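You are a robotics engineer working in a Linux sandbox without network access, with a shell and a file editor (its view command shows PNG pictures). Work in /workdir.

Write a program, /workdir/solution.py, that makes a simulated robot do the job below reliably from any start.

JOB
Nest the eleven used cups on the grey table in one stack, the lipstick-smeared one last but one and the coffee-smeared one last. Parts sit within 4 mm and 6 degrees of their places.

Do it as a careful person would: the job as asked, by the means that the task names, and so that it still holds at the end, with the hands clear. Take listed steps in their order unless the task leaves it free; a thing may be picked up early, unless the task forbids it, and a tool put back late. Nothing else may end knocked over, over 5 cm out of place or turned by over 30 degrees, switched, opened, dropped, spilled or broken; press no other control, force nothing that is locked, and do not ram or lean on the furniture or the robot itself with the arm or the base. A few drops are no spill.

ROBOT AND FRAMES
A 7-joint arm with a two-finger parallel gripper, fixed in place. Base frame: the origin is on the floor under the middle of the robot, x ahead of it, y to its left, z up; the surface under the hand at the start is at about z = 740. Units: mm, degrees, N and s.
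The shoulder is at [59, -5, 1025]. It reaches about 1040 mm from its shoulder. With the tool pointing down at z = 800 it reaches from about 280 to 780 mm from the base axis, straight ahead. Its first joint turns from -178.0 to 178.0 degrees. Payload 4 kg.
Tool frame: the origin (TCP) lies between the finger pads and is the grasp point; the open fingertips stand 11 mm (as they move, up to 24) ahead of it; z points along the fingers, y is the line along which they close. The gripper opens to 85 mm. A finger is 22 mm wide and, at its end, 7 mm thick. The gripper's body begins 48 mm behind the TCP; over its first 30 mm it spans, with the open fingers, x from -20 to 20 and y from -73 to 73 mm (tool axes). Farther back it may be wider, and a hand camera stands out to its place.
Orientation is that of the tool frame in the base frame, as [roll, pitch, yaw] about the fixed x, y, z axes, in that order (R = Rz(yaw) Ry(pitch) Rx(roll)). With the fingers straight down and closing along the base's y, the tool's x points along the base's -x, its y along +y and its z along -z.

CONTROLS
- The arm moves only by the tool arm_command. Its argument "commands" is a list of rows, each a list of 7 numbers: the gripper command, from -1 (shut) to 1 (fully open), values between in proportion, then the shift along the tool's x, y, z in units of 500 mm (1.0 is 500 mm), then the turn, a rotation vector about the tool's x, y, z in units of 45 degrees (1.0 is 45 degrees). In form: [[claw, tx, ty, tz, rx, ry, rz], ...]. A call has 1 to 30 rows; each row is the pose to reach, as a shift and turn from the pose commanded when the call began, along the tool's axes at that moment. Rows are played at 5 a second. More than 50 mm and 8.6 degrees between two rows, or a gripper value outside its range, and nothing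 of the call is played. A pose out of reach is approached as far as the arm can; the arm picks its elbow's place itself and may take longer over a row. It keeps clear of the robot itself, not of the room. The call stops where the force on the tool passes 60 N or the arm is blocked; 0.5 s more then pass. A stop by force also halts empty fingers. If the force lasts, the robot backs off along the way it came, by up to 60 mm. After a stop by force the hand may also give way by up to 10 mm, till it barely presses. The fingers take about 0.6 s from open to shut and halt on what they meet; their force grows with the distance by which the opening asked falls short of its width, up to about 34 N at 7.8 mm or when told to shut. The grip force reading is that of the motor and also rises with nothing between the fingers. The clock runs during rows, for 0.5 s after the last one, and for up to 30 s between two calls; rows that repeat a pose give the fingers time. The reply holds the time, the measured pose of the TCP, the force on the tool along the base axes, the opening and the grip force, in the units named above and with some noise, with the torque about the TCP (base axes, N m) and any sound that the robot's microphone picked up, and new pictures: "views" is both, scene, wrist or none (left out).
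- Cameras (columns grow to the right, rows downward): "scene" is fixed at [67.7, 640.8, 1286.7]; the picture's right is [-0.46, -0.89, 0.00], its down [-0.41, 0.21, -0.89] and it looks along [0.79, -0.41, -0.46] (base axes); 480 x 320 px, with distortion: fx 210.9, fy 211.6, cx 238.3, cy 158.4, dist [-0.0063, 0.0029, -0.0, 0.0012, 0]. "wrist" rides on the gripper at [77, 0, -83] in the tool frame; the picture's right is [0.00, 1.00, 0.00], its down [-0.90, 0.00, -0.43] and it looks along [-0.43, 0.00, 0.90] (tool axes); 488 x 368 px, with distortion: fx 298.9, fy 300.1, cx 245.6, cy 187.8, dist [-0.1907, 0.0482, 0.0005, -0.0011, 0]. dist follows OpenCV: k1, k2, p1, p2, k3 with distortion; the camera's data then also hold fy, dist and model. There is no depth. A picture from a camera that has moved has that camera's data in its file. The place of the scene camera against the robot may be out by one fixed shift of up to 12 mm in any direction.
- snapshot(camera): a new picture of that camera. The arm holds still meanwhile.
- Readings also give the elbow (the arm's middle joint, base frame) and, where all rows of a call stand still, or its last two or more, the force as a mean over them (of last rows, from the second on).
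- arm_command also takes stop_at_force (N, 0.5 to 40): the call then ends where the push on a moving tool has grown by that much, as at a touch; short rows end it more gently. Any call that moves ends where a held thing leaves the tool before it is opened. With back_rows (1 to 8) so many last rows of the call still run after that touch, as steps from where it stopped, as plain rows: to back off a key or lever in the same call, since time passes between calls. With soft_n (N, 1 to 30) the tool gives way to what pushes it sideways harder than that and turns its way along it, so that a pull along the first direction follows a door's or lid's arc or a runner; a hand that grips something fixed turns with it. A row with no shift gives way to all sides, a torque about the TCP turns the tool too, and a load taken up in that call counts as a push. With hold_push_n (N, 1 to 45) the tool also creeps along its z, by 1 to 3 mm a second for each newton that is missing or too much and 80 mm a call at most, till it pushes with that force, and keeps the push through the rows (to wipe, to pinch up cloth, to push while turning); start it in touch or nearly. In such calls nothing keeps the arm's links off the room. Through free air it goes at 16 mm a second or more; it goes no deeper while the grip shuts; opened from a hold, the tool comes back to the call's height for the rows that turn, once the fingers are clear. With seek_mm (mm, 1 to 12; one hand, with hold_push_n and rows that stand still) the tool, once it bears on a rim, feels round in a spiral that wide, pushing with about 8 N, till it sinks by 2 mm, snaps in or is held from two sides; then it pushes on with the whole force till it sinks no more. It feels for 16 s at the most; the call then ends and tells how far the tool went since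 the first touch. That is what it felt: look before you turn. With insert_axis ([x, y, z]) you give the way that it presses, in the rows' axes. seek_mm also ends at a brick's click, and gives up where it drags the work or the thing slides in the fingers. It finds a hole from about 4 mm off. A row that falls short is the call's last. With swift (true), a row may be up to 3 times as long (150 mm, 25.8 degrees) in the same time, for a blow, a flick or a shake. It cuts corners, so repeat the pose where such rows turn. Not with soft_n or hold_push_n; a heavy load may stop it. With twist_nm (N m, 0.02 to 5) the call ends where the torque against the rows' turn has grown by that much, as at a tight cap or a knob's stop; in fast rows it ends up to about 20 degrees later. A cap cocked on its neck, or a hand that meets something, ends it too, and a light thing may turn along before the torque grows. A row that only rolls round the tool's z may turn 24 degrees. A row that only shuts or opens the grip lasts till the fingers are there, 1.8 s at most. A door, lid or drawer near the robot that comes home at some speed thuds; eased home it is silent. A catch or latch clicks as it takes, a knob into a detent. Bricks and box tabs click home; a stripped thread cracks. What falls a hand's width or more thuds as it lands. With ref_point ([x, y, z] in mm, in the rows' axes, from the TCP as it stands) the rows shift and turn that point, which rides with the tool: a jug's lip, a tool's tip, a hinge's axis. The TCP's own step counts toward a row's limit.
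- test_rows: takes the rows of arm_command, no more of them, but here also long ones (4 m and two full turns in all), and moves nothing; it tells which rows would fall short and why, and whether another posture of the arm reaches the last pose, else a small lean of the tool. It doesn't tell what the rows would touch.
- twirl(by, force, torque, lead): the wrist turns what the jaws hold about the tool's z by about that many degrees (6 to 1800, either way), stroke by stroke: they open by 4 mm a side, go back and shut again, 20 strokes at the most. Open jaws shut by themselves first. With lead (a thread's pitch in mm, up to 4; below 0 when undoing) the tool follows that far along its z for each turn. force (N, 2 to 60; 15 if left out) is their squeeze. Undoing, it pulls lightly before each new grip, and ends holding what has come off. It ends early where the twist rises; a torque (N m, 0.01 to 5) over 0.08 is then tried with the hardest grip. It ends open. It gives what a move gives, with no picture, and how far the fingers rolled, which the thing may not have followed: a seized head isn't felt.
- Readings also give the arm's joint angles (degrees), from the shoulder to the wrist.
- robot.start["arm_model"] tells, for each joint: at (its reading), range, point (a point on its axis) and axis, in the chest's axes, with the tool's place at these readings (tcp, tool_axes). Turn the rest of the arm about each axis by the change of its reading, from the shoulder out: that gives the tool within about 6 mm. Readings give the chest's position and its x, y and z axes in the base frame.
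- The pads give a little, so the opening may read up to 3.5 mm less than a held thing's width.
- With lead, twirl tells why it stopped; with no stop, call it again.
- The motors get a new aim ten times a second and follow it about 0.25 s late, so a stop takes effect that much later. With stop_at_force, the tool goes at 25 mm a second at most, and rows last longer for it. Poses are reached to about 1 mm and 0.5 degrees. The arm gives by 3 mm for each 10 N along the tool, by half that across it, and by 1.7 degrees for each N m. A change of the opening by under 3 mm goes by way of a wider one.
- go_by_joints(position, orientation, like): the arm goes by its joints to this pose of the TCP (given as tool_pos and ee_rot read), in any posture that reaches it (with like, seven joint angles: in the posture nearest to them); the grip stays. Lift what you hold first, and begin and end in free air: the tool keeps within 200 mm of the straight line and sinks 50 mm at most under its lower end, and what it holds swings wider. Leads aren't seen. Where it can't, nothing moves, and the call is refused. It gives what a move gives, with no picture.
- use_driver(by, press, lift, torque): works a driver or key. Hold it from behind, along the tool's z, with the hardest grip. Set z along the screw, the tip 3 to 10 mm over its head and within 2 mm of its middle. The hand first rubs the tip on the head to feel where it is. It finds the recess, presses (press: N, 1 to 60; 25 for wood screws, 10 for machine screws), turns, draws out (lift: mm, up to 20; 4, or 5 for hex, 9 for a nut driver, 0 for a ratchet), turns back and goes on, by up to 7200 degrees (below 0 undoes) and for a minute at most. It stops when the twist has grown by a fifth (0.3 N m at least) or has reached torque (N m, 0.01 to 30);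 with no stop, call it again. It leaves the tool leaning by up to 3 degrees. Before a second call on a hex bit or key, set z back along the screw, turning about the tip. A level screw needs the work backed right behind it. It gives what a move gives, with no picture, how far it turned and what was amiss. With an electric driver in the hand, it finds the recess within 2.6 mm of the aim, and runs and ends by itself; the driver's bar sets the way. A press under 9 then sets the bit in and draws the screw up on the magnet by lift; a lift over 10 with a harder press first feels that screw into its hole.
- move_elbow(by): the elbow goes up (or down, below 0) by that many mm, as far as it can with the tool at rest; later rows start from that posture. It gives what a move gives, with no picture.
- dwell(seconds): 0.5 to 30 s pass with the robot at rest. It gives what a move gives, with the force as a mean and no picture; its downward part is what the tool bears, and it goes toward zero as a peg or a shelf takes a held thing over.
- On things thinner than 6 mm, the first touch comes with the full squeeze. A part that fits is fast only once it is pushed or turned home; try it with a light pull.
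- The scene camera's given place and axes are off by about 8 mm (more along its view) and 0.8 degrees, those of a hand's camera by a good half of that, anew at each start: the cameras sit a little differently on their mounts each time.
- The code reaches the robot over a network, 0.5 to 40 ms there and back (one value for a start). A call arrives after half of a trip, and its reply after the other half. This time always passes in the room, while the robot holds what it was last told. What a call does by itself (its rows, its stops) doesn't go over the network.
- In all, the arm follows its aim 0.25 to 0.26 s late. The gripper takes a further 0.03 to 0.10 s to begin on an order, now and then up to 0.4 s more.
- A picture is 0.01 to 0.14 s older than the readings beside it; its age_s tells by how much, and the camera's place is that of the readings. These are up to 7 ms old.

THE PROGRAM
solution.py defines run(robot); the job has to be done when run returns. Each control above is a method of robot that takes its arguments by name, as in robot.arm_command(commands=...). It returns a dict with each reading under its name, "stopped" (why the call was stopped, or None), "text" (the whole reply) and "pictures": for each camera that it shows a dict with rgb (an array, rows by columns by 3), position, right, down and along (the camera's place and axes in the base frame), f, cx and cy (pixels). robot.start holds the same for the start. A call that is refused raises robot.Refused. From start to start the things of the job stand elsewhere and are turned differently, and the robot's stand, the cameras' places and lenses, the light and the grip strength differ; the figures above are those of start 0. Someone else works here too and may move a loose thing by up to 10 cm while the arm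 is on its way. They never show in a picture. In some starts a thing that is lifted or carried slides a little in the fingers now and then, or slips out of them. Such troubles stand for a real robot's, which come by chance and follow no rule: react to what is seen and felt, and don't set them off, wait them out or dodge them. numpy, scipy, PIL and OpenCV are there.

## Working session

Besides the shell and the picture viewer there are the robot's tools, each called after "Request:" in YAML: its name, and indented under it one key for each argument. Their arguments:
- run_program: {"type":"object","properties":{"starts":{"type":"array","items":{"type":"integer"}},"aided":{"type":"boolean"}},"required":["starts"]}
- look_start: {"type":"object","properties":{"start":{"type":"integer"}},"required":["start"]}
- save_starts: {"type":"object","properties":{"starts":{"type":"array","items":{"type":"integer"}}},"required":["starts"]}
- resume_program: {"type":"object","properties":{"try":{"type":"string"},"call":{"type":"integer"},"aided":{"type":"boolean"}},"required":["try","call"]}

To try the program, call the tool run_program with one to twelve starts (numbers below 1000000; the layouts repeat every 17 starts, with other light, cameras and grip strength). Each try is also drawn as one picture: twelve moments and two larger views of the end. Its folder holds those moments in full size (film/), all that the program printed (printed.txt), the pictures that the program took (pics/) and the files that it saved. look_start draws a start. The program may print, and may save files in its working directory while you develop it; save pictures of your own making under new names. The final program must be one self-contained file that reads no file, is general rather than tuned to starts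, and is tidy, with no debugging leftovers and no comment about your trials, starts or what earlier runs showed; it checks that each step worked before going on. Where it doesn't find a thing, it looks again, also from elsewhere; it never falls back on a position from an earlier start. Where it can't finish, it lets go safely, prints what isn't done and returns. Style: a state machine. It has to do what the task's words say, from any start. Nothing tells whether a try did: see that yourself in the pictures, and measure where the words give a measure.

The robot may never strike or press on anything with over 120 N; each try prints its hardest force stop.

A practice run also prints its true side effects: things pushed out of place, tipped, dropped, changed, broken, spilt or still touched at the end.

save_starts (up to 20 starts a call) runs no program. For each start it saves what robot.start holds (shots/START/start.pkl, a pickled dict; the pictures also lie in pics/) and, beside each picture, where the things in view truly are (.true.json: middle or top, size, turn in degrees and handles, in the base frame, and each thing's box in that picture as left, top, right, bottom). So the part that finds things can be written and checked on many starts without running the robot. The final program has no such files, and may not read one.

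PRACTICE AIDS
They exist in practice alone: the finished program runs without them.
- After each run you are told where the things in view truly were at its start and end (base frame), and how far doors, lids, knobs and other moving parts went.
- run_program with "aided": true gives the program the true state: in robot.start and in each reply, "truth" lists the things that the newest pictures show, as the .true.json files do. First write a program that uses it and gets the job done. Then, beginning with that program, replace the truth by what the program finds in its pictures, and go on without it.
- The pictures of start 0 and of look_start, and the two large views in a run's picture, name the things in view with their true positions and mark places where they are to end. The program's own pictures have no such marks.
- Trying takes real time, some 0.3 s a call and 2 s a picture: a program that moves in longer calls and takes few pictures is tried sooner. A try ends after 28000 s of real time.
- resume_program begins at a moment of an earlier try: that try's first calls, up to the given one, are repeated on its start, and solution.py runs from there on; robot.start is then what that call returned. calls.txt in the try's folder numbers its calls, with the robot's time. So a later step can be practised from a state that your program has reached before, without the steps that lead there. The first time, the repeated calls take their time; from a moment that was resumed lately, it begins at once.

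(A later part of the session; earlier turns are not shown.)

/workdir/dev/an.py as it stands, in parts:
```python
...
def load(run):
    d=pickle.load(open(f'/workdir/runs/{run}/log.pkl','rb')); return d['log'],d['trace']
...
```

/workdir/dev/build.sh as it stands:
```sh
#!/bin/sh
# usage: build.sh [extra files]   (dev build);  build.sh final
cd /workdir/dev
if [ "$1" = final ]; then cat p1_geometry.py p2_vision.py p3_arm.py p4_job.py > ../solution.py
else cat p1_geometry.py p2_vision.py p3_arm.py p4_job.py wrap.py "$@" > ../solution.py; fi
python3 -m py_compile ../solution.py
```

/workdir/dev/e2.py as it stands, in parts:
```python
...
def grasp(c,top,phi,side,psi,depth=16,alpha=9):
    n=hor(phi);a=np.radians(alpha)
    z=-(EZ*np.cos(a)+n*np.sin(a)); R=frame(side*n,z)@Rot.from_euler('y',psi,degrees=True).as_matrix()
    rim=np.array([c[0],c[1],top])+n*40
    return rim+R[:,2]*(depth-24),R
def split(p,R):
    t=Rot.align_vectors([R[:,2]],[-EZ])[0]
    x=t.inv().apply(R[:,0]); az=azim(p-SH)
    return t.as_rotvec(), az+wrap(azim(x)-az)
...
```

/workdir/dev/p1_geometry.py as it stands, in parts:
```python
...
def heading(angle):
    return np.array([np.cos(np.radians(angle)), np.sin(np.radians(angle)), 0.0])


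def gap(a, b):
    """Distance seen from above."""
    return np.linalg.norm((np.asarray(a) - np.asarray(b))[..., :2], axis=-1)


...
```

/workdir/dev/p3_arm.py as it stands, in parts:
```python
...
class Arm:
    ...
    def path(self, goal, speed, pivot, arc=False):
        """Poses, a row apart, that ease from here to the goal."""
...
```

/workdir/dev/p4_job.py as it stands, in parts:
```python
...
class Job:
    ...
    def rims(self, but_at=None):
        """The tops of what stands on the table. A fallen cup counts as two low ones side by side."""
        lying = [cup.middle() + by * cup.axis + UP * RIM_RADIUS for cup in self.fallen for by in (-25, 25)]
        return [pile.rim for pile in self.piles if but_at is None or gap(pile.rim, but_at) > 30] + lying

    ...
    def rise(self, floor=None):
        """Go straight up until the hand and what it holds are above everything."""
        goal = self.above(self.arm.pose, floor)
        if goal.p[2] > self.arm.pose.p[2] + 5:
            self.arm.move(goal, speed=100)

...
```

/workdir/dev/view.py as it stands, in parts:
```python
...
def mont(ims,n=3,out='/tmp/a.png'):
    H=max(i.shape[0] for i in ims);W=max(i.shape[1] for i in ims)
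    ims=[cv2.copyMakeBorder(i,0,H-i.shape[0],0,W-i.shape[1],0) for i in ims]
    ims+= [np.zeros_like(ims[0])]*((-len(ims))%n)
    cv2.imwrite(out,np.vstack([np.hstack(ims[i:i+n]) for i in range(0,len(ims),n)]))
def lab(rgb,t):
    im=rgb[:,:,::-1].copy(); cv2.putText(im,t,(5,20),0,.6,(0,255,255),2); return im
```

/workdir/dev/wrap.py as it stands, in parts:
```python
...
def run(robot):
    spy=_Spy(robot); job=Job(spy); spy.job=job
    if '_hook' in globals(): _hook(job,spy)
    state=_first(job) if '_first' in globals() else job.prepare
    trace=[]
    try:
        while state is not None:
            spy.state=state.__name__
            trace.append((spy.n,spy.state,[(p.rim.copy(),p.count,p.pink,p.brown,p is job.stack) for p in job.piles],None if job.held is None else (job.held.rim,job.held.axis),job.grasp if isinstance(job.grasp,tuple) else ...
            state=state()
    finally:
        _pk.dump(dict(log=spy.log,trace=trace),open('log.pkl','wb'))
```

Request:
run_program:
  starts: [36,53,19,2]
  aided: true

```text
start 36: the program crashed; ended at 421 s after 228 calls; force stops 0; side effects: none; picture: runs/016_start36/film.png
truly, at the start (base frame, mm): white-banded paper cup middle [446.0, 258.0, 794.0], turned 40.0 degrees; white-banded paper cup middle [425.0, 128.0, 794.0], turned 90.0 degrees; white-banded paper cup middle [792.0, -120.0, 794.0], turned 119.0 degrees; white-banded paper cup middle [513.0, 39.0, 794.0], turned 180.0 degrees; white-banded paper cup middle [493.0, 363.0, 794.0], turned -128.0 degrees; white-banded paper cup middle [602.0, -49.0, 794.0], turned -90.0 degrees; white-banded paper cup middle [716.0, -12.0, 794.0], turned -44.0 degrees; white-banded paper cup middle [337.0, 216.0, 794.0], turned 0.0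 degrees; white-banded paper cup middle [577.0, 481.0, 794.0], turned 47.0 degrees; lipstick-smeared banded cup middle [626.0, 64.0, 794.0], turned -15.0 degrees; coffee-smeared banded cup middle [530.0, 159.0, 794.0], turned -20.0 degrees; menu sign middle [653.0, 175.0, 776.0], turned 135.0 degrees; red dripper lid middle [581.0, 284.0, 757.0], turned 135.0 degrees; square post middle [718.0, 109.0, 815.0], turned 135.0 degrees; coffee glass middle [704.0, 251.0, 781.0], turned 135.0 degrees; parts holder middle [693.0, 134.0, 752.0], turned 135.0 degrees
truly, at the end (base frame, mm): white-banded paper cup middle [446.0, 258.0, 794.0], turned 40.0 degrees; white-banded paper cup middle [446.0, 258.0, 815.0], turned 91.0 degrees; white-banded paper cup middle [446.0, 258.0, 851.0], turned 125.0 degrees; white-banded paper cup middle [446.0, 258.0, 822.0], turned -178.0 degrees; white-banded paper cup middle [446.0, 258.0, 801.0], turned -126.0 degrees; white-banded paper cup middle [446.0, 258.0, 836.0], turned -88.0 degrees; white-banded paper cup middle [446.0, 258.0, 844.0], turned -44.0 degrees; white-banded paper cup middle [446.0, 258.0, 808.0], turned -31.0 degrees; white-banded paper cup middle [446.0, 258.0, 829.0], turned 48.0 degrees; lipstick-smeared banded cup middle [446.0, 258.0, 858.0], turned 125.0 degrees; coffee-smeared banded cup middle [446.0, 258.0, 865.0], turned -24.0 degrees; square post middle [718.0, 109.0, 815.0], turned 135.0 degrees; square post middle [757.0, 71.0, 815.0], turned 135.0 degrees
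HOOK pushes cup 9 at [626.  64. 848.] towards 319 roll -48 2
HOOK pushed
The cups are nested in one stack, the lipstick one last but one and the coffee one last.
Traceback (most recent call last):
  File "solution.py", line 1263, in run
    _pk.dump(dict(log=spy.log,trace=trace),open('log.pkl','wb'))
    ~~~~~~~~^^^^^^^^^^^^^^^^^^^^^^^^^^^^^^^^^^^^^^^^^^^^^^^^^^^^
_pickle.PicklingError: Can't pickle <class '<run_path>.Pose'>: import of module '<run_path>' failed

start 53: the program crashed; ended at 441 s after 241 calls; force stops 0; side effects: none; picture: runs/016_start53/film.png
truly, at the start (base frame, mm): white-banded paper cup middle [446.0, 258.0, 794.0], turned 40.0 degrees; white-banded paper cup middle [425.0, 128.0, 794.0], turned 90.0 degrees; white-banded paper cup middle [792.0, -120.0, 794.0], turned 119.0 degrees; white-banded paper cup middle [513.0, 40.0, 794.0], turned -180.0 degrees; white-banded paper cup middle [493.0, 363.0, 794.0], turned -128.0 degrees; white-banded paper cup middle [602.0, -49.0, 794.0], turned -90.0 degrees; white-banded paper cup middle [716.0, -12.0, 794.0], turned -44.0 degrees; white-banded paper cup middle [337.0, 216.0, 794.0], turned 0.0 degrees; white-banded paper cup middle [577.0, 482.0, 794.0], turned 47.0 degrees; lipstick-smeared banded cup middle [626.0, 64.0, 794.0], turned -15.0 degrees; coffee-smeared banded cup middle [530.0, 160.0, 794.0], turned -20.0 degrees; menu sign middle [653.0, 175.0, 776.0], turned 135.0 degrees; square post middle [718.0, 110.0, 815.0], turned 135.0 degrees; parts holder middle [693.0, 134.0, 752.0], turned 135.0 degrees; square post middle [757.0, 71.0, 815.0], turned 135.0 degrees; red dripper lid middle [581.0, 284.0, 757.0], turned 135.0 degrees
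truly, at the end (base frame, mm): white-banded paper cup middle [447.0, 258.0, 794.0], turned 39.0 degrees; white-banded paper cup middle [447.0, 258.0, 815.0], turned 94.0 degrees; white-banded paper cup middle [447.0, 258.0, 851.0], turned 125.0 degrees; white-banded paper cup middle [447.0, 258.0, 822.0], turned 170.0 degrees; white-banded paper cup middle [447.0, 258.0, 801.0], turned -127.0 degrees; white-banded paper cup middle [447.0, 258.0, 836.0], turned -85.0 degrees; white-banded paper cup middle [447.0, 258.0, 844.0], turned -39.0 degrees; white-banded paper cup middle [447.0, 258.0, 808.0], turned -8.0 degrees; white-banded paper cup middle [447.0, 258.0, 829.0], turned 50.0 degrees; lipstick-smeared banded cup middle [447.0, 258.0, 858.0], turned -85.0 degrees; coffee-smeared banded cup middle [447.0, 258.0, 865.0], turned -22.0 degrees; square post middle [718.0, 110.0, 815.0], turned 135.0 degrees; square post middle [757.0, 71.0, 815.0], turned 135.0 degrees
The cup is not where it was.
The cup does not hang true over the stack.
HOOK pushes cup 9 at [626.  65. 848.] towards 173 roll 167 1
HOOK pushed
The cups are nested in one stack, the lipstick one last but one and the coffee one last.
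Traceback (most recent call last):
  File "solution.py", line 1263, in run
    _pk.dump(dict(log=spy.log,trace=trace),open('log.pkl','wb'))
    ~~~~~~~~^^^^^^^^^^^^^^^^^^^^^^^^^^^^^^^^^^^^^^^^^^^^^^^^^^^^
_pickle.PicklingError: Can't pickle <class '<run_path>.Pose'>: import of module '<run_path>' failed

start 19: the program ran to its end; ended at 408 s after 227 calls; force stops 0; side effects: none; picture: runs/016_start19/film.png
truly, at the start (base frame, mm): white-banded paper cup middle [446.0, 258.0, 794.0], turned 40.0 degrees; white-banded paper cup middle [425.0, 128.0, 794.0], turned 90.0 degrees; white-banded paper cup middle [792.0, -120.0, 794.0], turned 119.0 degrees; white-banded paper cup middle [513.0, 39.0, 794.0], turned 180.0 degrees; white-banded paper cup middle [493.0, 363.0, 794.0], turned -128.0 degrees; white-banded paper cup middle [602.0, -49.0, 794.0], turned -90.0 degrees; white-banded paper cup middle [716.0, -12.0, 794.0], turned -44.0 degrees; white-banded paper cup middle [337.0, 216.0, 794.0], turned 0.0 degrees; white-banded paper cup middle [577.0, 481.0, 794.0], turned 47.0 degrees; lipstick-smeared banded cup middle [626.0, 64.0, 794.0], turned -15.0 degrees; coffee-smeared banded cup middle [530.0, 159.0, 794.0], turned -20.0 degrees; red dripper lid middle [581.0, 284.0, 757.0], turned 135.0 degrees; menu sign middle [653.0, 175.0, 776.0], turned 135.0 degrees; square post middle [718.0, 109.0, 815.0], turned 135.0 degrees; coffee glass middle [704.0, 251.0, 781.0], turned 135.0 degrees; parts holder middle [693.0, 134.0, 752.0], turned 135.0 degrees
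truly, at the end (base frame, mm): white-banded paper cup middle [447.0, 258.0, 794.0], turned 40.0 degrees; white-banded paper cup middle [446.0, 258.0, 815.0], turned 91.0 degrees; white-banded paper cup middle [447.0, 258.0, 851.0], turned 120.0 degrees; white-banded paper cup middle [447.0, 258.0, 822.0], turned -178.0 degrees; white-banded paper cup middle [447.0, 258.0, 801.0], turned -79.0 degrees; white-banded paper cup middle [446.0, 258.0, 836.0], turned -88.0 degrees; white-banded paper cup middle [446.0, 258.0, 844.0], turned -42.0 degrees; white-banded paper cup middle [447.0, 258.0, 808.0], turned 1.0 degrees; white-banded paper cup middle [447.0, 258.0, 829.0], turned 51.0 degrees; lipstick-smeared banded cup middle [446.0, 258.0, 858.0], turned 0.0 degrees; coffee-smeared banded cup middle [446.0, 258.0, 865.0], turned -20.0 degrees; square post middle [718.0, 109.0, 815.0], turned 135.0 degrees; square post middle [757.0, 71.0, 815.0], turned 135.0 degrees
The cup slipped out of the fingers.
HOOK pushes cup 9 at [625.  65. 848.] towards 171 roll 165 2
HOOK pushed
The cups are nested in one stack, the lipstick one last but one and the coffee one last.

start 2: the program crashed; ended at 426 s after 229 calls; force stops 0; side effects: none; picture: runs/016_start2/film.png
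truly, at the start (base frame, mm): white-banded paper cup middle [446.0, 258.0, 794.0], turned 40.0 degrees; white-banded paper cup middle [425.0, 128.0, 794.0], turned 90.0 degrees; white-banded paper cup middle [792.0, -120.0, 794.0], turned 119.0 degrees; white-banded paper cup middle [513.0, 39.0, 794.0], turned 180.0 degrees; white-banded paper cup middle [493.0, 363.0, 794.0], turned -128.0 degrees; white-banded paper cup middle [602.0, -49.0, 794.0], turned -90.0 degrees; white-banded paper cup middle [716.0, -12.0, 794.0], turned -44.0 degrees; white-banded paper cup middle [337.0, 216.0, 794.0], turned 0.0 degrees; white-banded paper cup middle [577.0, 481.0, 794.0], turned 47.0 degrees; lipstick-smeared banded cup middle [626.0, 64.0, 794.0], turned -15.0 degrees; coffee-smeared banded cup middle [530.0, 159.0, 794.0], turned -20.0 degrees; square post middle [718.0, 109.0, 815.0], turned 135.0 degrees; menu sign middle [653.0, 175.0, 776.0], turned 135.0 degrees; square post middle [757.0, 71.0, 815.0], turned 135.0 degrees
truly, at the end (base frame, mm): white-banded paper cup middle [447.0, 258.0, 794.0], turned 39.0 degrees; white-banded paper cup middle [447.0, 258.0, 815.0], turned 89.0 degrees; white-banded paper cup middle [447.0, 258.0, 851.0], turned 120.0 degrees; white-banded paper cup middle [447.0, 258.0, 822.0], turned 179.0 degrees; white-banded paper cup middle [447.0, 258.0, 801.0], turned -126.0 degrees; white-banded paper cup middle [447.0, 258.0, 837.0], turned -88.0 degrees; white-banded paper cup middle [447.0, 258.0, 844.0], turned -43.0 degrees; white-banded paper cup middle [447.0, 258.0, 808.0], turned 0.0 degrees; white-banded paper cup middle [447.0, 258.0, 829.0], turned 53.0 degrees; lipstick-smeared banded cup middle [447.0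, 259.0, 858.0], turned 88.0 degrees; coffee-smeared banded cup middle [447.0, 259.0, 865.0], turned -23.0 degrees; square post middle [718.0, 109.0, 815.0], turned 135.0 degrees; square post middle [757.0, 71.0, 815.0], turned 135.0 degrees
HOOK pushes cup 9 at [626.  64. 848.] towards 337 roll -29 0
HOOK pushed
The cups are nested in one stack, the lipstick one last but one and the coffee one last.
Traceback (most recent call last):
  File "solution.py", line 1263, in run
    _pk.dump(dict(log=spy.log,trace=trace),open('log.pkl','wb'))
    ~~~~~~~~^^^^^^^^^^^^^^^^^^^^^^^^^^^^^^^^^^^^^^^^^^^^^^^^^^^^
_pickle.PicklingError: Can't pickle <class '<run_path>.Pose'>: import of module '<run_path>' failed
```

```bash
cd /workdir/dev && python3 - <<'E'
s=open('wrap.py').read()
s=s.replace("job.grasp if isinstance(job.grasp,tuple) else (0,0,0,0)","(0,0,job.grasp[2]) if job.grasp is not None else (0,0,0)")
open('wrap.py','w').write(s)
E
ls ../runs/016_start36 ../runs/016_start36/pics | tail -20; tail -45 ../runs/016_start36/calls.txt | cut -c1-200
```

```text
235_wrist.json
235_wrist.png
238_wrist.json
238_wrist.png
241_wrist.json
241_wrist.png
245_wrist.json
245_wrist.png
248_wrist.json
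248_wrist.png
251_wrist.json
251_wrist.png
254_wrist.json
254_wrist.png
256_wrist.json
256_wrist.png
259_wrist.json
259_wrist.png
263_wrist.json
263_wrist.png
184 336.0 s arm_command
185 336.9 s arm_command
186 340.0 s arm_command
187 344.5 s arm_command
188 348.9 s go_by_joints
189 352.9 s arm_command
190 352.9 s snapshot
191 355.2 s arm_command
192 355.2 s snapshot
193 359.9 s arm_command
194 363.5 s arm_command
195 363.5 s snapshot
196 366.2 s arm_command
197 366.2 s snapshot
198 367.4 s arm_command
199 371.5 s arm_command
200 371.5 s snapshot
201 374.0 s arm_command
202 374.0 s snapshot
203 375.3 s arm_command
204 380.2 s arm_command
205 380.2 s snapshot
206 381.1 s arm_command
207 382.7 s arm_command
208 384.4 s arm_command
209 384.4 s snapshot
210 388.1 s arm_command
211 391.7 s arm_command
212 391.7 s snapshot
213 394.4 s arm_command
214 394.4 s snapshot
215 395.4 s arm_command
216 399.7 s arm_command
217 399.7 s snapshot
218 403.4 s arm_command
219 403.4 s snapshot
220 405.7 s arm_command
221 410.6 s arm_command
222 410.6 s snapshot
223 411.7 s arm_command
224 413.2 s arm_command
225 414.9 s arm_command
226 415.0 s snapshot
227 417.0 s arm_command
228 421.1 s arm_command
```

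View /workdir/runs/016_start36/film.png

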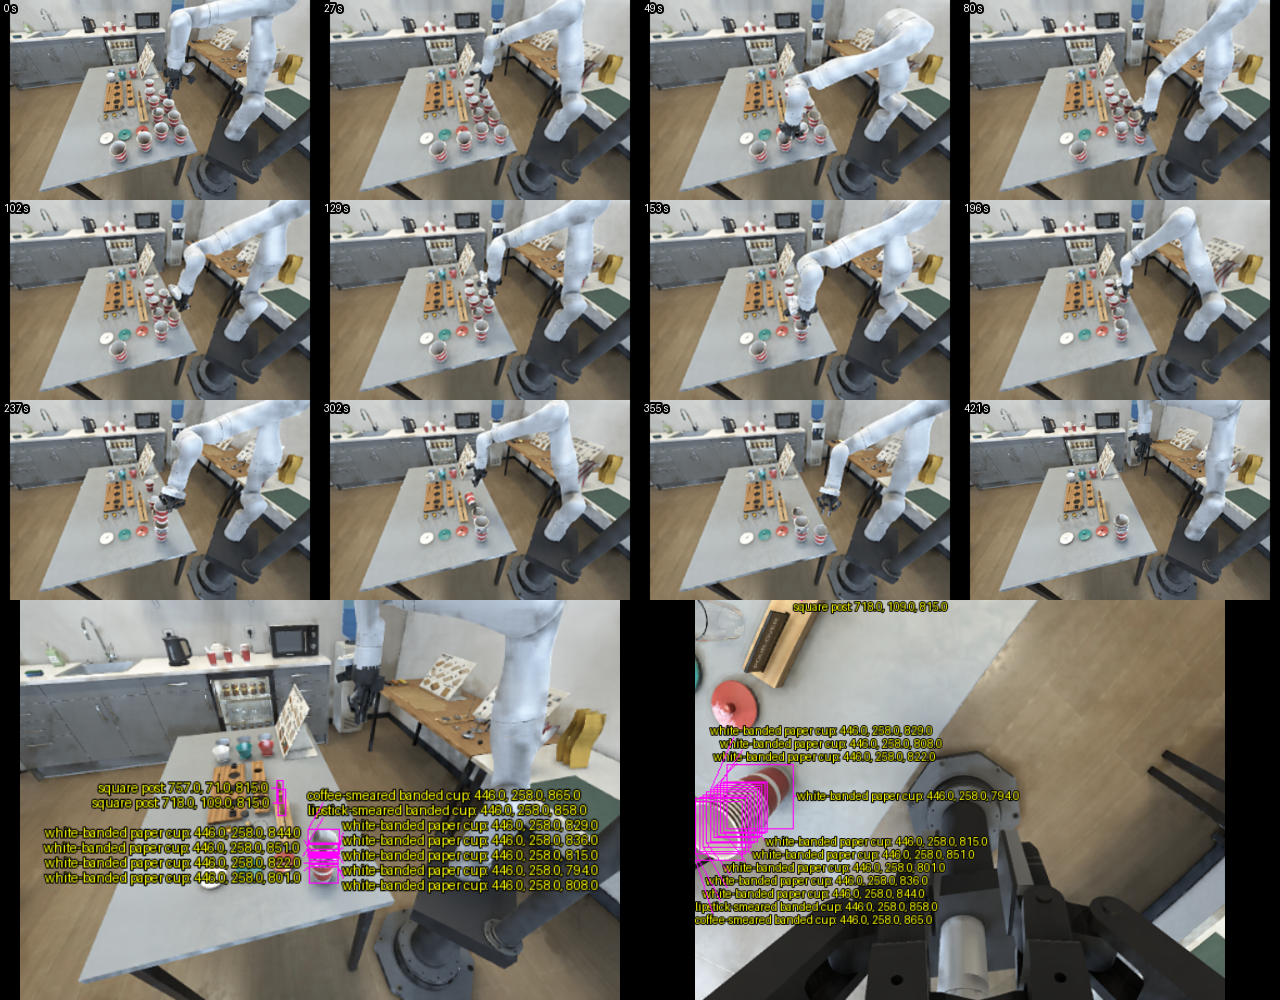

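```bash
cd /workdir/dev && cat view.py; python3 - <<'E'
from view import *
import glob,cv2
ims=[]
for s in (36,2):
    fs=sorted(glob.glob(f'/workdir/runs/016_start{s}/pics/*_wrist.png'))
    print([f.split('/')[-1][:3] for f in fs[-26:]])
    for f in fs[-21:-9]:
        ims.append(lab(cv2.imread(f)[:,:,::-1].copy(),f'{s} '+f.split('/')[-1][:3]))
mont([cv2.resize(i,None,fx=.55,fy=.55,interpolation=cv2.INTER_AREA) for i in ims],6)
E
sed -n 165,190p ../runs/016_start36/calls.txt; sed -n 165,192p ../runs/016_start2/calls.txt
```

```text
import pickle,cv2,numpy as np,sys
def mont(ims,n=3,out='/tmp/a.png'):
    H=max(i.shape[0] for i in ims);W=max(i.shape[1] for i in ims)
    ims=[cv2.copyMakeBorder(i,0,H-i.shape[0],0,W-i.shape[1],0) for i in ims]
    ims+= [np.zeros_like(ims[0])]*((-len(ims))%n)
    cv2.imwrite(out,np.vstack([np.hstack(ims[i:i+n]) for i in range(0,len(ims),n)]))
def lab(rgb,t):
    im=rgb[:,:,::-1].copy(); cv2.putText(im,t,(5,20),0,.6,(0,255,255),2); return im
['167', '170', '173', '177', '181', '183', '186', '190', '193', '197', '205', '208', '224', '227', '230', '232', '235', '238', '241', '245', '248', '251', '254', '256', '259', '263']
['170', '173', '177', '181', '183', '186', '190', '193', '197', '205', '208', '216', '225', '227', '230', '233', '236', '238', '241', '246', '249', '251', '254', '256', '260', '264']
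165 279.9 s arm_command
166 281.6 s arm_command
167 281.6 s snapshot
168 285.3 s arm_command
169 288.0 s arm_command
170 291.4 s arm_command
171 293.7 s arm_command
172 294.6 s arm_command
173 296.7 s arm_command
174 296.7 s snapshot
175 302.4 s arm_command
176 302.4 s snapshot
177 305.0 s arm_command
178 311.4 s arm_command
179 313.6 s arm_command
180 314.7 s arm_command
181 319.0 s arm_command
182 325.9 s arm_command
183 327.2 s arm_command
184 336.0 s arm_command
185 336.9 s arm_command
186 340.0 s arm_command
187 344.5 s arm_command
188 348.9 s go_by_joints
189 352.9 s arm_command
190 352.9 s snapshot
165 288.8 s arm_command
166 290.5 s arm_command
167 290.5 s snapshot
168 294.2 s arm_command
169 296.9 s arm_command
170 300.2 s arm_command
171 302.7 s arm_command
172 303.6 s arm_command
173 305.8 s arm_command
174 305.8 s snapshot
175 311.6 s arm_command
176 311.6 s snapshot
177 314.6 s arm_command
178 320.2 s arm_command
179 322.6 s arm_command
180 323.5 s arm_command
181 327.8 s arm_command
182 332.3 s arm_command
183 332.3 s snapshot
184 334.3 s arm_command
185 342.9 s arm_command
186 343.8 s arm_command
187 346.9 s arm_command
188 350.0 s arm_command
189 354.3 s go_by_joints
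190 357.4 s arm_command
191 357.4 s snapshot
192 361.2 s arm_command
```

View /tmp/a.png

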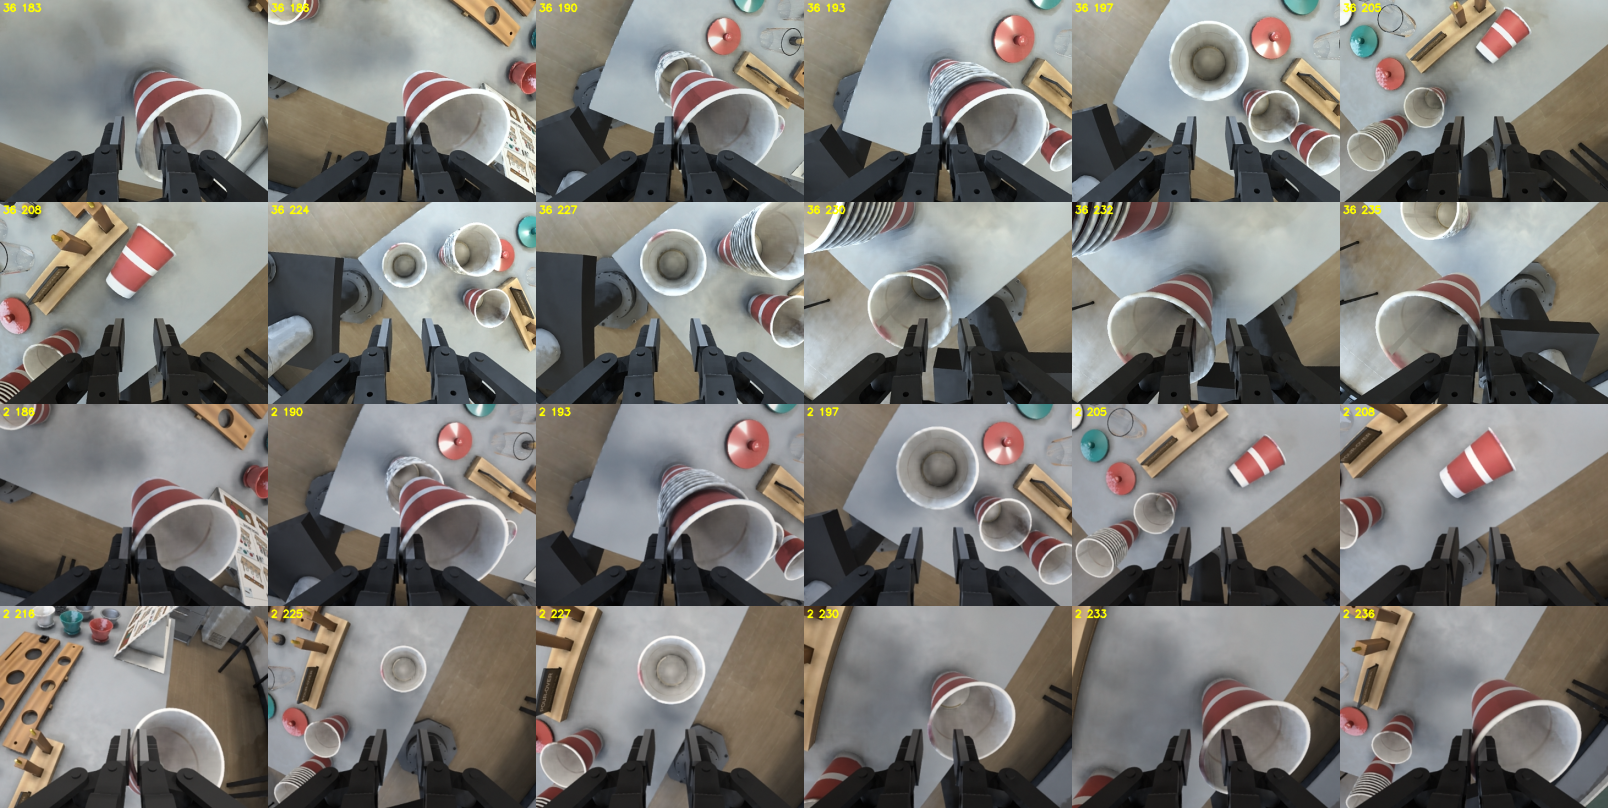

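```bash
cd /workdir/dev && cat > h_mis.py <<'E'


def _hook(job,spy):
    rng=np.random.default_rng(int(abs(spy.start['tool_pos'][0]*10+spy.start['force'][0]*1000+spy.start['force'][1]*77)))
    ks=rng.permutation(np.arange(1,11)); done=set()
    carry,check,aim=job.carry,job.check,job.aim
    def carrying():
        c=job.stack.count
        if c in ks[:3] and ('m',c) not in done:
            done.add(('m',c)); others=job.rims(but_at=job.stack.rim)
            for _ in range(200):
                d=rng.uniform(8,100)*heading(rng.uniform(0,360)); p=job.stack.rim+d
                if (not len(others) or gap(others,p).min()>88) and gap(job.sites,p).min()<60:
                    print('HOOK stack off by',d.round(),'at count',c); job.stack.rim=p; break
        return carry()
    carrying.__name__='carry'; job.carry=carrying
    def checking():
        nxt=check()
        c=job.stack.count
        if c in ks[3:5]+1 and ('p',c) not in done:
            done.add(('p',c)); print('HOOK press at',c); job.rise(); return job.press
        return nxt
    checking.__name__='check'; job.check=checking
    def aiming():
        c=job.stack.count
        if c==ks[5] and ('d',c) not in done:
            done.add(('d',c)); print('HOOK put down at',c); return job.put_down
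        return aim()
    aiming.__name__='aim'; job.aim=aiming
E
./build.sh h_mis.py && echo built
```

```text
built
```

Request:
run_program:
  starts: [42,43,44,45,46,47]
  aided: true

```text
start 42: the program ran to its end; ended at 463 s after 258 calls; force stops 0; side effects: none; picture: runs/017_start42/film.png
truly, at the start (base frame, mm): white-banded paper cup middle [488.0, 353.0, 794.0], turned 41.0 degrees; white-banded paper cup middle [460.0, 234.0, 794.0], turned 90.0 degrees; white-banded paper cup middle [734.0, -66.0, 794.0], turned 147.0 degrees; white-banded paper cup middle [549.0, 146.0, 794.0], turned 180.0 degrees; white-banded paper cup middle [505.0, 483.0, 794.0], turned -132.0 degrees; white-banded paper cup middle [637.0, 57.0, 794.0], turned -90.0 degrees; white-banded paper cup middle [750.0, 82.0, 794.0], turned -45.0 degrees; white-banded paper cup middle [372.0, 322.0, 794.0], turned 0.0 degrees; white-banded paper cup middle [645.0, 580.0, 794.0], turned -112.0 degrees; lipstick-smeared banded cup middle [661.0, 170.0, 794.0], turned -15.0 degrees; coffee-smeared banded cup middle [573.0, 259.0, 794.0], turned -15.0 degrees
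truly, at the end (base frame, mm): white-banded paper cup middle [488.0, 353.0, 794.0], turned 40.0 degrees; white-banded paper cup middle [489.0, 353.0, 808.0], turned 103.0 degrees; white-banded paper cup middle [489.0, 354.0, 851.0], turned -175.0 degrees; white-banded paper cup middle [489.0, 353.0, 822.0], turned 174.0 degrees; white-banded paper cup middle [489.0, 353.0, 815.0], turned -138.0 degrees; white-banded paper cup middle [489.0, 354.0, 836.0], turned -82.0 degrees; white-banded paper cup middle [489.0, 354.0, 844.0], turned -49.0 degrees; white-banded paper cup middle [488.0, 353.0, 801.0], turned -17.0 degrees; white-banded paper cup middle [489.0, 354.0, 829.0], turned -112.0 degrees; lipstick-smeared banded cup middle [489.0, 354.0, 858.0], turned -11.0 degrees; coffee-smeared banded cup middle [489.0, 354.0, 865.0], turned -12.0 degrees
HOOK stack off by [-24.  -7.   0.] at count 2
HOOK stack off by [-30. -33.   0.] at count 3
HOOK press at 5
HOOK press at 6
HOOK stack off by [15.  2.  0.] at count 7
HOOK put down at 8
The cups are nested in one stack, the lipstick one last but one and the coffee one last.

start 43: the program ran to its end; ended at 482 s after 263 calls; force stops 0; side effects: none; picture: runs/017_start43/film.png
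truly, at the start (base frame, mm): white-banded paper cup middle [436.0, 259.0, 794.0], turned 44.0 degrees; white-banded paper cup middle [425.0, 128.0, 794.0], turned 90.0 degrees; white-banded paper cup middle [702.0, -174.0, 794.0], turned -19.0 degrees; white-banded paper cup middle [513.0, 39.0, 794.0], turned 180.0 degrees; white-banded paper cup middle [477.0, 389.0, 794.0], turned -140.0 degrees; white-banded paper cup middle [602.0, -49.0, 794.0], turned -90.0 degrees; white-banded paper cup middle [728.0, -30.0, 794.0], turned -42.0 degrees; white-banded paper cup middle [332.0, 217.0, 794.0], turned -2.0 degrees; white-banded paper cup middle [607.0, 465.0, 794.0], turned 47.0 degrees; lipstick-smeared banded cup middle [626.0, 64.0, 794.0], turned -15.0 degrees; coffee-smeared banded cup middle [537.0, 153.0, 794.0], turned -15.0 degrees; square post middle [718.0, 109.0, 815.0], turned 135.0 degrees; menu sign middle [653.0, 175.0, 776.0], turned 135.0 degrees; square post middle [757.0, 71.0, 815.0], turned 135.0 degrees; parts holder middle [693.0, 134.0, 752.0], turned 135.0 degrees; red dripper lid middle [581.0, 284.0, 757.0], turned 135.0 degrees
truly, at the end (base frame, mm): white-banded paper cup middle [436.0, 258.0, 794.0], turned 45.0 degrees; white-banded paper cup middle [437.0, 258.0, 808.0], turned 93.0 degrees; white-banded paper cup middle [437.0, 258.0, 851.0], turned -30.0 degrees; white-banded paper cup middle [437.0, 258.0, 822.0], turned 151.0 degrees; white-banded paper cup middle [437.0, 258.0, 815.0], turned -72.0 degrees; white-banded paper cup middle [437.0, 258.0, 836.0], turned -89.0 degrees; white-banded paper cup middle [437.0, 258.0, 844.0], turned -45.0 degrees; white-banded paper cup middle [436.0, 258.0, 801.0], turned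 -30.0 degrees; white-banded paper cup middle [437.0, 258.0, 829.0], turned 48.0 degrees; lipstick-smeared banded cup middle [437.0, 258.0, 858.0], turned -15.0 degrees; coffee-smeared banded cup middle [437.0, 259.0, 865.0], turned -14.0 degrees
HOOK press at 2
HOOK stack off by [50. 22.  0.] at count 2
HOOK put down at 4
The cup slipped out of the fingers.
HOOK press at 8
HOOK stack off by [-78. -23.   0.] at count 8
HOOK stack off by [13. -0.  0.] at count 10
The cups are nested in one stack, the lipstick one last but one and the coffee one last.

start 44: the program ran to its end; ended at 469 s after 260 calls; force stops 0; side effects: none; picture: runs/017_start44/film.png
truly, at the start (base frame, mm): white-banded paper cup middle [453.0, 381.0, 794.0], turned 46.0 degrees; white-banded paper cup middle [460.0, 234.0, 794.0], turned 90.0 degrees; white-banded paper cup middle [739.0, -63.0, 794.0], turned 139.0 degrees; white-banded paper cup middle [549.0, 146.0, 794.0], turned -180.0 degrees; white-banded paper cup middle [524.0, 472.0, 794.0], turned -139.0 degrees; white-banded paper cup middle [637.0, 57.0, 794.0], turned -90.0 degrees; white-banded paper cup middle [769.0, 63.0, 794.0], turned -45.0 degrees; white-banded paper cup middle [372.0, 322.0, 794.0], turned 0.0 degrees; white-banded paper cup middle [618.0, 559.0, 794.0], turned 16.0 degrees; lipstick-smeared banded cup middle [661.0, 170.0, 794.0], turned -15.0 degrees; coffee-smeared banded cup middle [541.0, 281.0, 794.0], turned -39.0 degrees
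truly, at the end (base frame, mm): white-banded paper cup middle [453.0, 381.0, 794.0], turned 44.0 degrees; white-banded paper cup middle [453.0, 381.0, 815.0], turned 91.0 degrees; white-banded paper cup middle [453.0, 381.0, 851.0], turned 137.0 degrees; white-banded paper cup middle [453.0, 381.0, 829.0], turned -178.0 degrees; white-banded paper cup middle [453.0, 381.0, 808.0], turned 59.0 degrees; white-banded paper cup middle [453.0, 381.0, 836.0], turned -87.0 degrees; white-banded paper cup middle [453.0, 381.0, 844.0], turned -17.0 degrees; white-banded paper cup middle [453.0, 381.0, 801.0], turned -15.0 degrees; white-banded paper cup middle [453.0, 381.0, 822.0], turned 17.0 degrees; lipstick-smeared banded cup middle [454.0, 381.0, 858.0], turned -14.0 degrees; coffee-smeared banded cup middle [454.0, 381.0, 865.0], turned -39.0 degrees
HOOK stack off by [ -5. -42.   0.] at count 2
HOOK press at 4
HOOK stack off by [-29. -28.   0.] at count 6
HOOK put down at 7
HOOK stack off by [  5. -25.   0.] at count 8
HOOK press at 10
The cups are nested in one stack, the lipstick one last but one and the coffee one last.

start 45: the program ran to its end; ended at 485 s after 263 calls; force stops 0; side effects: none; picture: runs/017_start45/film.png
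truly, at the start (base frame, mm): white-banded paper cup middle [415.0, 208.0, 794.0], turned 42.0 degrees; white-banded paper cup middle [390.0, 93.0, 794.0], turned 90.0 degrees; white-banded paper cup middle [759.0, -154.0, 794.0], turned 110.0 degrees; white-banded paper cup middle [478.0, 4.0, 794.0], turned 180.0 degrees; white-banded paper cup middle [457.0, 325.0, 794.0], turned -130.0 degrees; white-banded paper cup middle [549.0, -106.0, 794.0], turned -31.0 degrees; white-banded paper cup middle [678.0, -58.0, 794.0], turned -43.0 degrees; white-banded paper cup middle [301.0, 181.0, 794.0], turned 0.0 degrees; white-banded paper cup middle [525.0, 417.0, 794.0], turned 28.0 degrees; lipstick-smeared banded cup middle [590.0, 29.0, 794.0], turned -15.0 degrees; coffee-smeared banded cup middle [502.0, 117.0, 794.0], turned -15.0 degrees; square post middle [721.0, 35.0, 815.0], turned 135.0 degrees; square post middle [682.0, 74.0, 815.0], turned 135.0 degrees
truly, at the end (base frame, mm): white-banded paper cup middle [415.0, 208.0, 794.0], turned 42.0 degrees; white-banded paper cup middle [415.0, 208.0, 808.0], turned 93.0 degrees; white-banded paper cup middle [415.0, 208.0, 851.0], turned 111.0 degrees; white-banded paper cup middle [415.0, 208.0, 822.0], turned 149.0 degrees; white-banded paper cup middle [415.0, 208.0, 815.0], turned -122.0 degrees; white-banded paper cup middle [415.0, 208.0, 836.0], turned -29.0 degrees; white-banded paper cup middle [415.0, 208.0, 844.0], turned -43.0 degrees; white-banded paper cup middle [415.0, 208.0, 801.0], turned -2.0 degrees; white-banded paper cup middle [415.0, 208.0, 829.0], turned 38.0 degrees; lipstick-smeared banded cup middle [415.0, 208.0, 858.0], turned -76.0 degrees; coffee-smeared banded cup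 middle [415.0, 208.0, 865.0], turned -16.0 degrees; square post middle [682.0, 74.0, 815.0], turned 135.0 degrees; square post middle [721.0, 35.0, 815.0], turned 135.0 degrees; menu sign middle [617.0, 139.0, 776.0], turned 135.0 degrees
HOOK press at 2
HOOK stack off by [-49.   3.   0.] at count 3
HOOK put down at 4
The cup is not where it was.
HOOK stack off by [ -9. -74.   0.] at count 5
HOOK press at 7
HOOK stack off by [-37.  43.   0.] at count 9
The cups are nested in one stack, the lipstick one last but one and the coffee one last.

start 46: the program ran to its end; ended at 488 s after 264 calls; force stops 0; side effects: none; picture: runs/017_start46/film.png
truly, at the start (base frame, mm): white-banded paper cup middle [415.0, 143.0, 794.0], turned 45.0 degrees; white-banded paper cup middle [390.0, 22.0, 794.0], turned 90.0 degrees; white-banded paper cup middle [705.0, -253.0, 794.0], turned 141.0 degrees; white-banded paper cup middle [478.0, -67.0, 794.0], turned 180.0 degrees; white-banded paper cup middle [440.0, 274.0, 794.0], turned -144.0 degrees; white-banded paper cup middle [566.0, -155.0, 794.0], turned -90.0 degrees; white-banded paper cup middle [679.0, -130.0, 794.0], turned -45.0 degrees; white-banded paper cup middle [301.0, 110.0, 794.0], turned 0.0 degrees; white-banded paper cup middle [569.0, 344.0, 794.0], turned 47.0 degrees; lipstick-smeared banded cup middle [590.0, -42.0, 794.0], turned -15.0 degrees; coffee-smeared banded cup middle [502.0, 47.0, 794.0], turned -15.0 degrees; square post middle [721.0, -36.0, 815.0], turned 135.0 degrees; square post middle [682.0, 3.0, 815.0], turned 135.0 degrees
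truly, at the end (base frame, mm): white-banded paper cup middle [415.0, 143.0, 794.0], turned 44.0 degrees; white-banded paper cup middle [415.0, 143.0, 808.0], turned 91.0 degrees; white-banded paper cup middle [415.0, 144.0, 851.0], turned 170.0 degrees; white-banded paper cup middle [415.0, 144.0, 822.0], turned -178.0 degrees; white-banded paper cup middle [415.0, 144.0, 815.0], turned -150.0 degrees; white-banded paper cup middle [415.0, 144.0, 836.0], turned -89.0 degrees; white-banded paper cup middle [415.0, 144.0, 844.0], turned -44.0 degrees; white-banded paper cup middle [415.0, 144.0, 801.0], turned -1.0 degrees; white-banded paper cup middle [415.0, 144.0, 829.0], turned 45.0 degrees; lipstick-smeared banded cup middle [415.0, 144.0, 858.0], turned -10.0 degrees; coffee-smeared banded cup middle [415.0, 144.0, 865.0], turned -24.0 degrees; square post middle [682.0, 3.0, 815.0], turned 135.0 degrees; square post middle [721.0, -36.0, 815.0], turned 135.0 degrees
The cup is not where it was.
HOOK stack off by [17. 18.  0.] at count 3
The cup does not hang true over the stack.
HOOK press at 5
HOOK stack off by [15. 18.  0.] at count 5
HOOK put down at 8
HOOK press at 10
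HOOK stack off by [-9. -6.  0.] at count 10
The cups are nested in one stack, the lipstick one last but one and the coffee one last.

start 47: the program ran to its end; ended at 469 s after 254 calls; force stops 0; side effects: none; picture: runs/017_start47/film.png
truly, at the start (base frame, mm): white-banded paper cup middle [433.0, 198.0, 794.0], turned 37.0 degrees; white-banded paper cup middle [425.0, 57.0, 794.0], turned 90.0 degrees; white-banded paper cup middle [690.0, -208.0, 794.0], turned 135.0 degrees; white-banded paper cup middle [513.0, -31.0, 794.0], turned 180.0 degrees; white-banded paper cup middle [478.0, 320.0, 794.0], turned -131.0 degrees; white-banded paper cup middle [602.0, -120.0, 794.0], turned -90.0 degrees; white-banded paper cup middle [709.0, -86.0, 794.0], turned -47.0 degrees; white-banded paper cup middle [337.0, 146.0, 794.0], turned 0.0 degrees; white-banded paper cup middle [573.0, 401.0, 794.0], turned 36.0 degrees; lipstick-smeared banded cup middle [626.0, -6.0, 794.0], turned -15.0 degrees; coffee-smeared banded cup middle [510.0, 113.0, 794.0], turned -32.0 degrees; red dripper lid middle [581.0, 213.0, 757.0], turned 135.0 degrees; teal dripper lid middle [662.0, 294.0, 757.0], turned 135.0 degrees; menu sign middle [653.0, 104.0, 776.0], turned 135.0 degrees; coffee glass middle [704.0, 180.0, 781.0], turned 135.0 degrees; coffee glass middle [767.0, 244.0, 781.0], turned 135.0 degrees
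truly, at the end (base frame, mm): white-banded paper cup middle [433.0, 199.0, 794.0], turned 37.0 degrees; white-banded paper cup middle [434.0, 198.0, 815.0], turned 124.0 degrees; white-banded paper cup middle [434.0, 198.0, 851.0], turned 139.0 degrees; white-banded paper cup middle [434.0, 198.0, 822.0], turned -176.0 degrees; white-banded paper cup middle [434.0, 198.0, 808.0], turned -132.0 degrees; white-banded paper cup middle [434.0, 198.0, 836.0], turned -87.0 degrees; white-banded paper cup middle [434.0, 198.0, 844.0], turned -56.0 degrees; white-banded paper cup middle [434.0, 198.0, 801.0], turned -12.0 degrees; white-banded paper cup middle [434.0, 198.0, 829.0], turned 36.0 degrees; lipstick-smeared banded cup middle [434.0, 199.0, 858.0], turned -14.0 degrees; coffee-smeared banded cup middle [434.0, 199.0, 865.0], turned -41.0 degrees; square post middle [718.0, 39.0, 815.0], turned 135.0 degrees; square post middle [757.0, 0.0, 815.0], turned 135.0 degrees
HOOK stack off by [ 4. 31.  0.] at count 1
HOOK put down at 3
HOOK press at 5
HOOK stack off by [  9. -26.   0.] at count 7
HOOK press at 10
HOOK stack off by [14. -3.  0.] at count 10
The cups are nested in one stack, the lipstick one last but one and the coffee one last.
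```

View /workdir/start0/pics/000_scene.png

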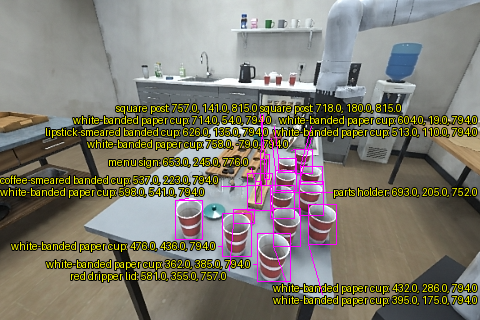

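View /workdir/start0/pics/000_wrist.png

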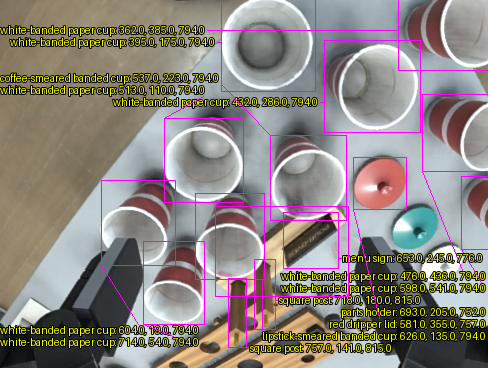

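```bash
cd /workdir/dev && python3 an.py 017 | cut -c1-900; python3 - <<'E'
import json,glob
for s in range(17):
    f=glob.glob(f'/workdir/shots/{s}/pics/*scene.true.json')
    if not f: continue
    d=json.load(open(f[0]))
    if s==0: print(json.dumps(d)[:1500])
E
```

```text
017_start42 mount [-0.5 -3.7  4.9 -0.3  0.3  0.1] ['#2 call59 find_stack', '#2 call64 before insert: drim=[ 0. -1. -7.] ang=1 slant=0', '#3 call82 find_stack', '#4 call110 press', '#5 call125 find_stack', '#5 call137 press', '#7 call169 find_stack', '#8 call191 put_down', '#8 call200 search'] [(112, 'press', 'in row 7: the force on the tool changed by'), (139, 'press', 'in row 7: the force on the tool changed by')]
017_start43 mount [  3.1   2.4 -11.7  -0.2   0.    0.3] ['#1 call47 press', '#2 call64 find_stack', '#4 call101 put_down', '#4 call110 search', '#8 call172 unsure', '#8 call173 search', '#9 call194 press', '#10 call211 find_stack', '#12 call250 find_stack'] [(50, 'press', 'in row 7: the force on the tool changed by'), (196, 'press', 'in row 7: the force on the tool changed by')]
017_start44 mount [-2.5 -0.1  1.3 -0.4  0.1  0. ] ['#2 call58 find_stack', '#3 call89 press', '#4 call104 find_stack', '#6 call144 find_stack', '#7 call166 put_down', '#7 call175 search', '#9 call207 find_stack', '#10 call235 press'] [(238, 'press', 'in row 6: the force on the tool changed by')]
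017_start45 mount [ 0.1 -4.5 -0.4  0.2  0.5  0.3] ['#1 call49 press', '#3 call83 find_stack', '#4 call103 put_down', '#4 call112 search', '#5 call136 search', '#6 call151 find_stack', '#7 call179 press', '#10 call229 find_stack'] [(52, 'press', 'in row 6: the force on the tool changed by'), (181, 'press', 'in row 7: the force on the tool changed by')]
017_start46 mount [ 0.4  0.5  3.  -0.  -0.1 -0.3] ['#0 call35 search', '#3 call86 find_stack', '#4 call106 before carry: drim=[ 1.  1. 21.] ang=7 slant=0', '#4 call118 press', '#5 call133 find_stack', '#8 call189 put_down', '#8 call198 search', '#10 call236 press', '#11 call251 find_stack'] [(120, 'press', 'in row 6: the force on the tool changed by'), (238, 'press', 'in row 6: the force on the tool changed by')]
017_start47 mount [ 3.   3.7  4.6 -0.1  0.1  0.4] ['#1 call43 find_stack', '#3 call80 put_down', '#3 call89 search', '#5 call118 before carry: drim=[ 1. -4. 36.] ang=18 slant=0', '#5 call128 press', '#8 call177 find_stack', '#10 call224 press', '#11 call241 find_stack'] [(130, 'press', 'in row 7: the force on the tool changed by'), (227, 'press', 'in row 6: the force on the tool changed by')]
{"time_s": 0.0, "things": [{"name": "white-banded paper cup", "centre": [432.0, 286.0, 794.0], "size": [83.0, 83.0, 108.0], "yaw": 51.0, "tilt": 0, "foot_top_z": [740.0, 848.0], "box": [273, 208, 300, 246]}, {"name": "white-banded paper cup", "centre": [395.0, 175.0, 794.0], "size": [83.0, 83.0, 108.0], "yaw": -136.0, "tilt": 0, "foot_top_z": [740.0, 848.0], "box": [308, 204, 336, 244]}, {"name": "white-banded paper cup", "centre": [758.0, -79.0, 794.0], "size": [83.0, 83.0, 108.0], "yaw": 96.0, "tilt": 0, "foot_top_z": [740.0, 848.0], "box": [295, 149, 312, 173]}, {"name": "white-banded paper cup", "centre": [513.0, 110.0, 794.0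], "size": [83.0, 83.0, 108.0], "yaw": 180.0, "tilt": 0, "foot_top_z": [740.0, 848.0], "box": [299, 181, 323, 215]}, {"name": "white-banded paper cup", "centre": [476.0, 436.0, 794.0], "size": [83.0, 83.0, 108.0], "yaw": -139.0, "tilt": 0, "foot_top_z": [740.0, 848.0], "box": [222, 213, 251, 256]}, {"name": "white-banded paper cup", "centre": [604.0, 19.0, 794.0], "size": [83.0, 83.0, 108.0], "yaw": -87.0, "tilt": 0, "foot_top_z": [740.0, 848.0], "box": [300, 166, 322, 184]}, {"name": "white-banded paper cup", "centre": [714.0, 54.0, 794.0], "size": [83.0, 83.0, 108.0], "yaw": -41.0, "tilt": 0, "foot_top_z": [740.0, 848.0], "box": [278, 158, 296, 172]}, {"name": "white-banded paper cup", "centre": [362.0, 385.0, 794.0], "size": [83.0, 83.0, 108.0], "yaw": 36.0, "tilt": 0, "foot_top_z": [740.0, 848.0], "box": [257, 233, 290, 281]}, {"name": "white-band
```

```bash
cd /workdir/dev && ./build.sh final && cd .. && wc solution.py && (python3 -m pyflakes solution.py; python3 -m pycodestyle --max-line-length=120 solution.py) 2>&1 | head -20; awk 'length>118{print FILENAME": "FNR": "length}' solution.py; grep -n -B3 -A2 '^# -----' solution.py; python3 - <<'E'
import ast,re
src=open('/workdir/solution.py').read()
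t=ast.parse(src)
names=set()
for n in ast.walk(t):
    if isinstance(n,(ast.FunctionDef,ast.ClassDef)): names.add(n.name)
    if isinstance(n,ast.Assign):
        for x in n.targets:
            for y in ast.walk(x):
                if isinstance(y,ast.Name) and isinstance(y.ctx,ast.Store): names.add(y.id)
                if isinstance(y,ast.Attribute): names.add(y.attr)
    if isinstance(n,(ast.Import,ast.ImportFrom)):
        for a in n.names: names.add(a.asname or a.name)
for k in sorted(names):
    c=len(re.findall(r'\b'+re.escape(k)+r'\b',src))
    if c<2: print('unused',k)
E
grep -n -i -E 'truth|open\(|pickle|debug|trial|start [0-9]|earlier' solution.py; python3 --version
```

```text
 1235  6838 56971 solution.py
python3.13: No module named pyflakes
python3.13: No module named pycodestyle
solution.py: 445: 119
solution.py: 614: 119
solution.py: 1194: 122
54-UP = np.array([0.0, 0.0, 1.0])
55-
56-
57:# ---------------------------------------------------------------------------------- geometry
58-
59-def unit(v):
--
217-    return (np.hypot(beside, above) - radii[:, None]).min()
218-
219-
220:# ------------------------------------------------------------------------------------ vision
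221-
222-def sample(image, pixels):
--
529-    return mount
530-
531-
532:# --------------------------------------------------------------------------------------- arm
533-
534-class Arm:
--
644-        return picture
645-
646-
647:# --------------------------------------------------------------------------------------- job
648-
649-@dataclass(eq=False)
510:    def places(trial):
512:            picture.place(trial)
521:    def residuals(trial):
522:        rims = places(trial)
525:        return np.r_[((rims - wanted) / noise).ravel(), trial / [5, 5, 12, 0.5, 0.5, 0.5]]
Python 3.13.15
```

```bash
cd /workdir/dev && python3 - <<'E'
from an import *
import os
n=0
for r in sorted(glob.glob('/workdir/runs/0*')):
    if not os.path.exists(r+'/log.pkl') or os.path.getsize(r+'/log.pkl')<1e6: continue
    try: log,tr=load(r.split('/')[-1])
    except Exception as e: continue
    n+=1
    for i,e in enumerate(log):
        s=e['read'].get('stopped') or ''
        if e['call']!='snapshot' and s and 'force' not in s:
            j=i
            while j>0 and log[j]['read']['opening']<12 or j==i: j-=1
            print(r.split('/')[-1],e['n'],e['state'],s[:80],np.round(e['read']['tool_pos']),'grip at',np.round(log[j]['read']['tool_pos']),round(e['read']['clock']-log[j]['read']['clock'],1))
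print(n)
E
```

```text
009_start19 156 lift stopped in row 15: the held thing left the tool; the commanded pose is now the m [ 731.  -90. 1026.] grip at [765. -93. 843.] 4.7
009_start19 168 carry stopped in row 7: the held thing left the tool; the commanded pose is now the me [ 676.  -13. 1024.] grip at [739. -81. 842.] 6.5
009_start24 38 lift stopped in row 12: the held thing left the tool; the commanded pose is now the m [287. 319. 975.] grip at [287. 318. 841.] 3.8
009_start24 48 lift stopped in row 11: the held thing left the tool; the commanded pose is now the m [286. 304. 986.] grip at [289. 305. 842.] 3.7
015_start34 156 lift stopped in row 18: the held thing left the tool; the commanded pose is now the m [ 726.  -45. 1025.] grip at [740. -46. 842.] 5.3
015_start34 215 lift stopped in row 12: the held thing left the tool; the commanded pose is now the m [608.  59. 965.] grip at [608.  58. 840.] 3.9
016_start19 140 lift stopped in row 14: the held thing left the tool; the commanded pose is now the m [679. -23. 997.] grip at [681. -22. 842.] 4.3
56
```

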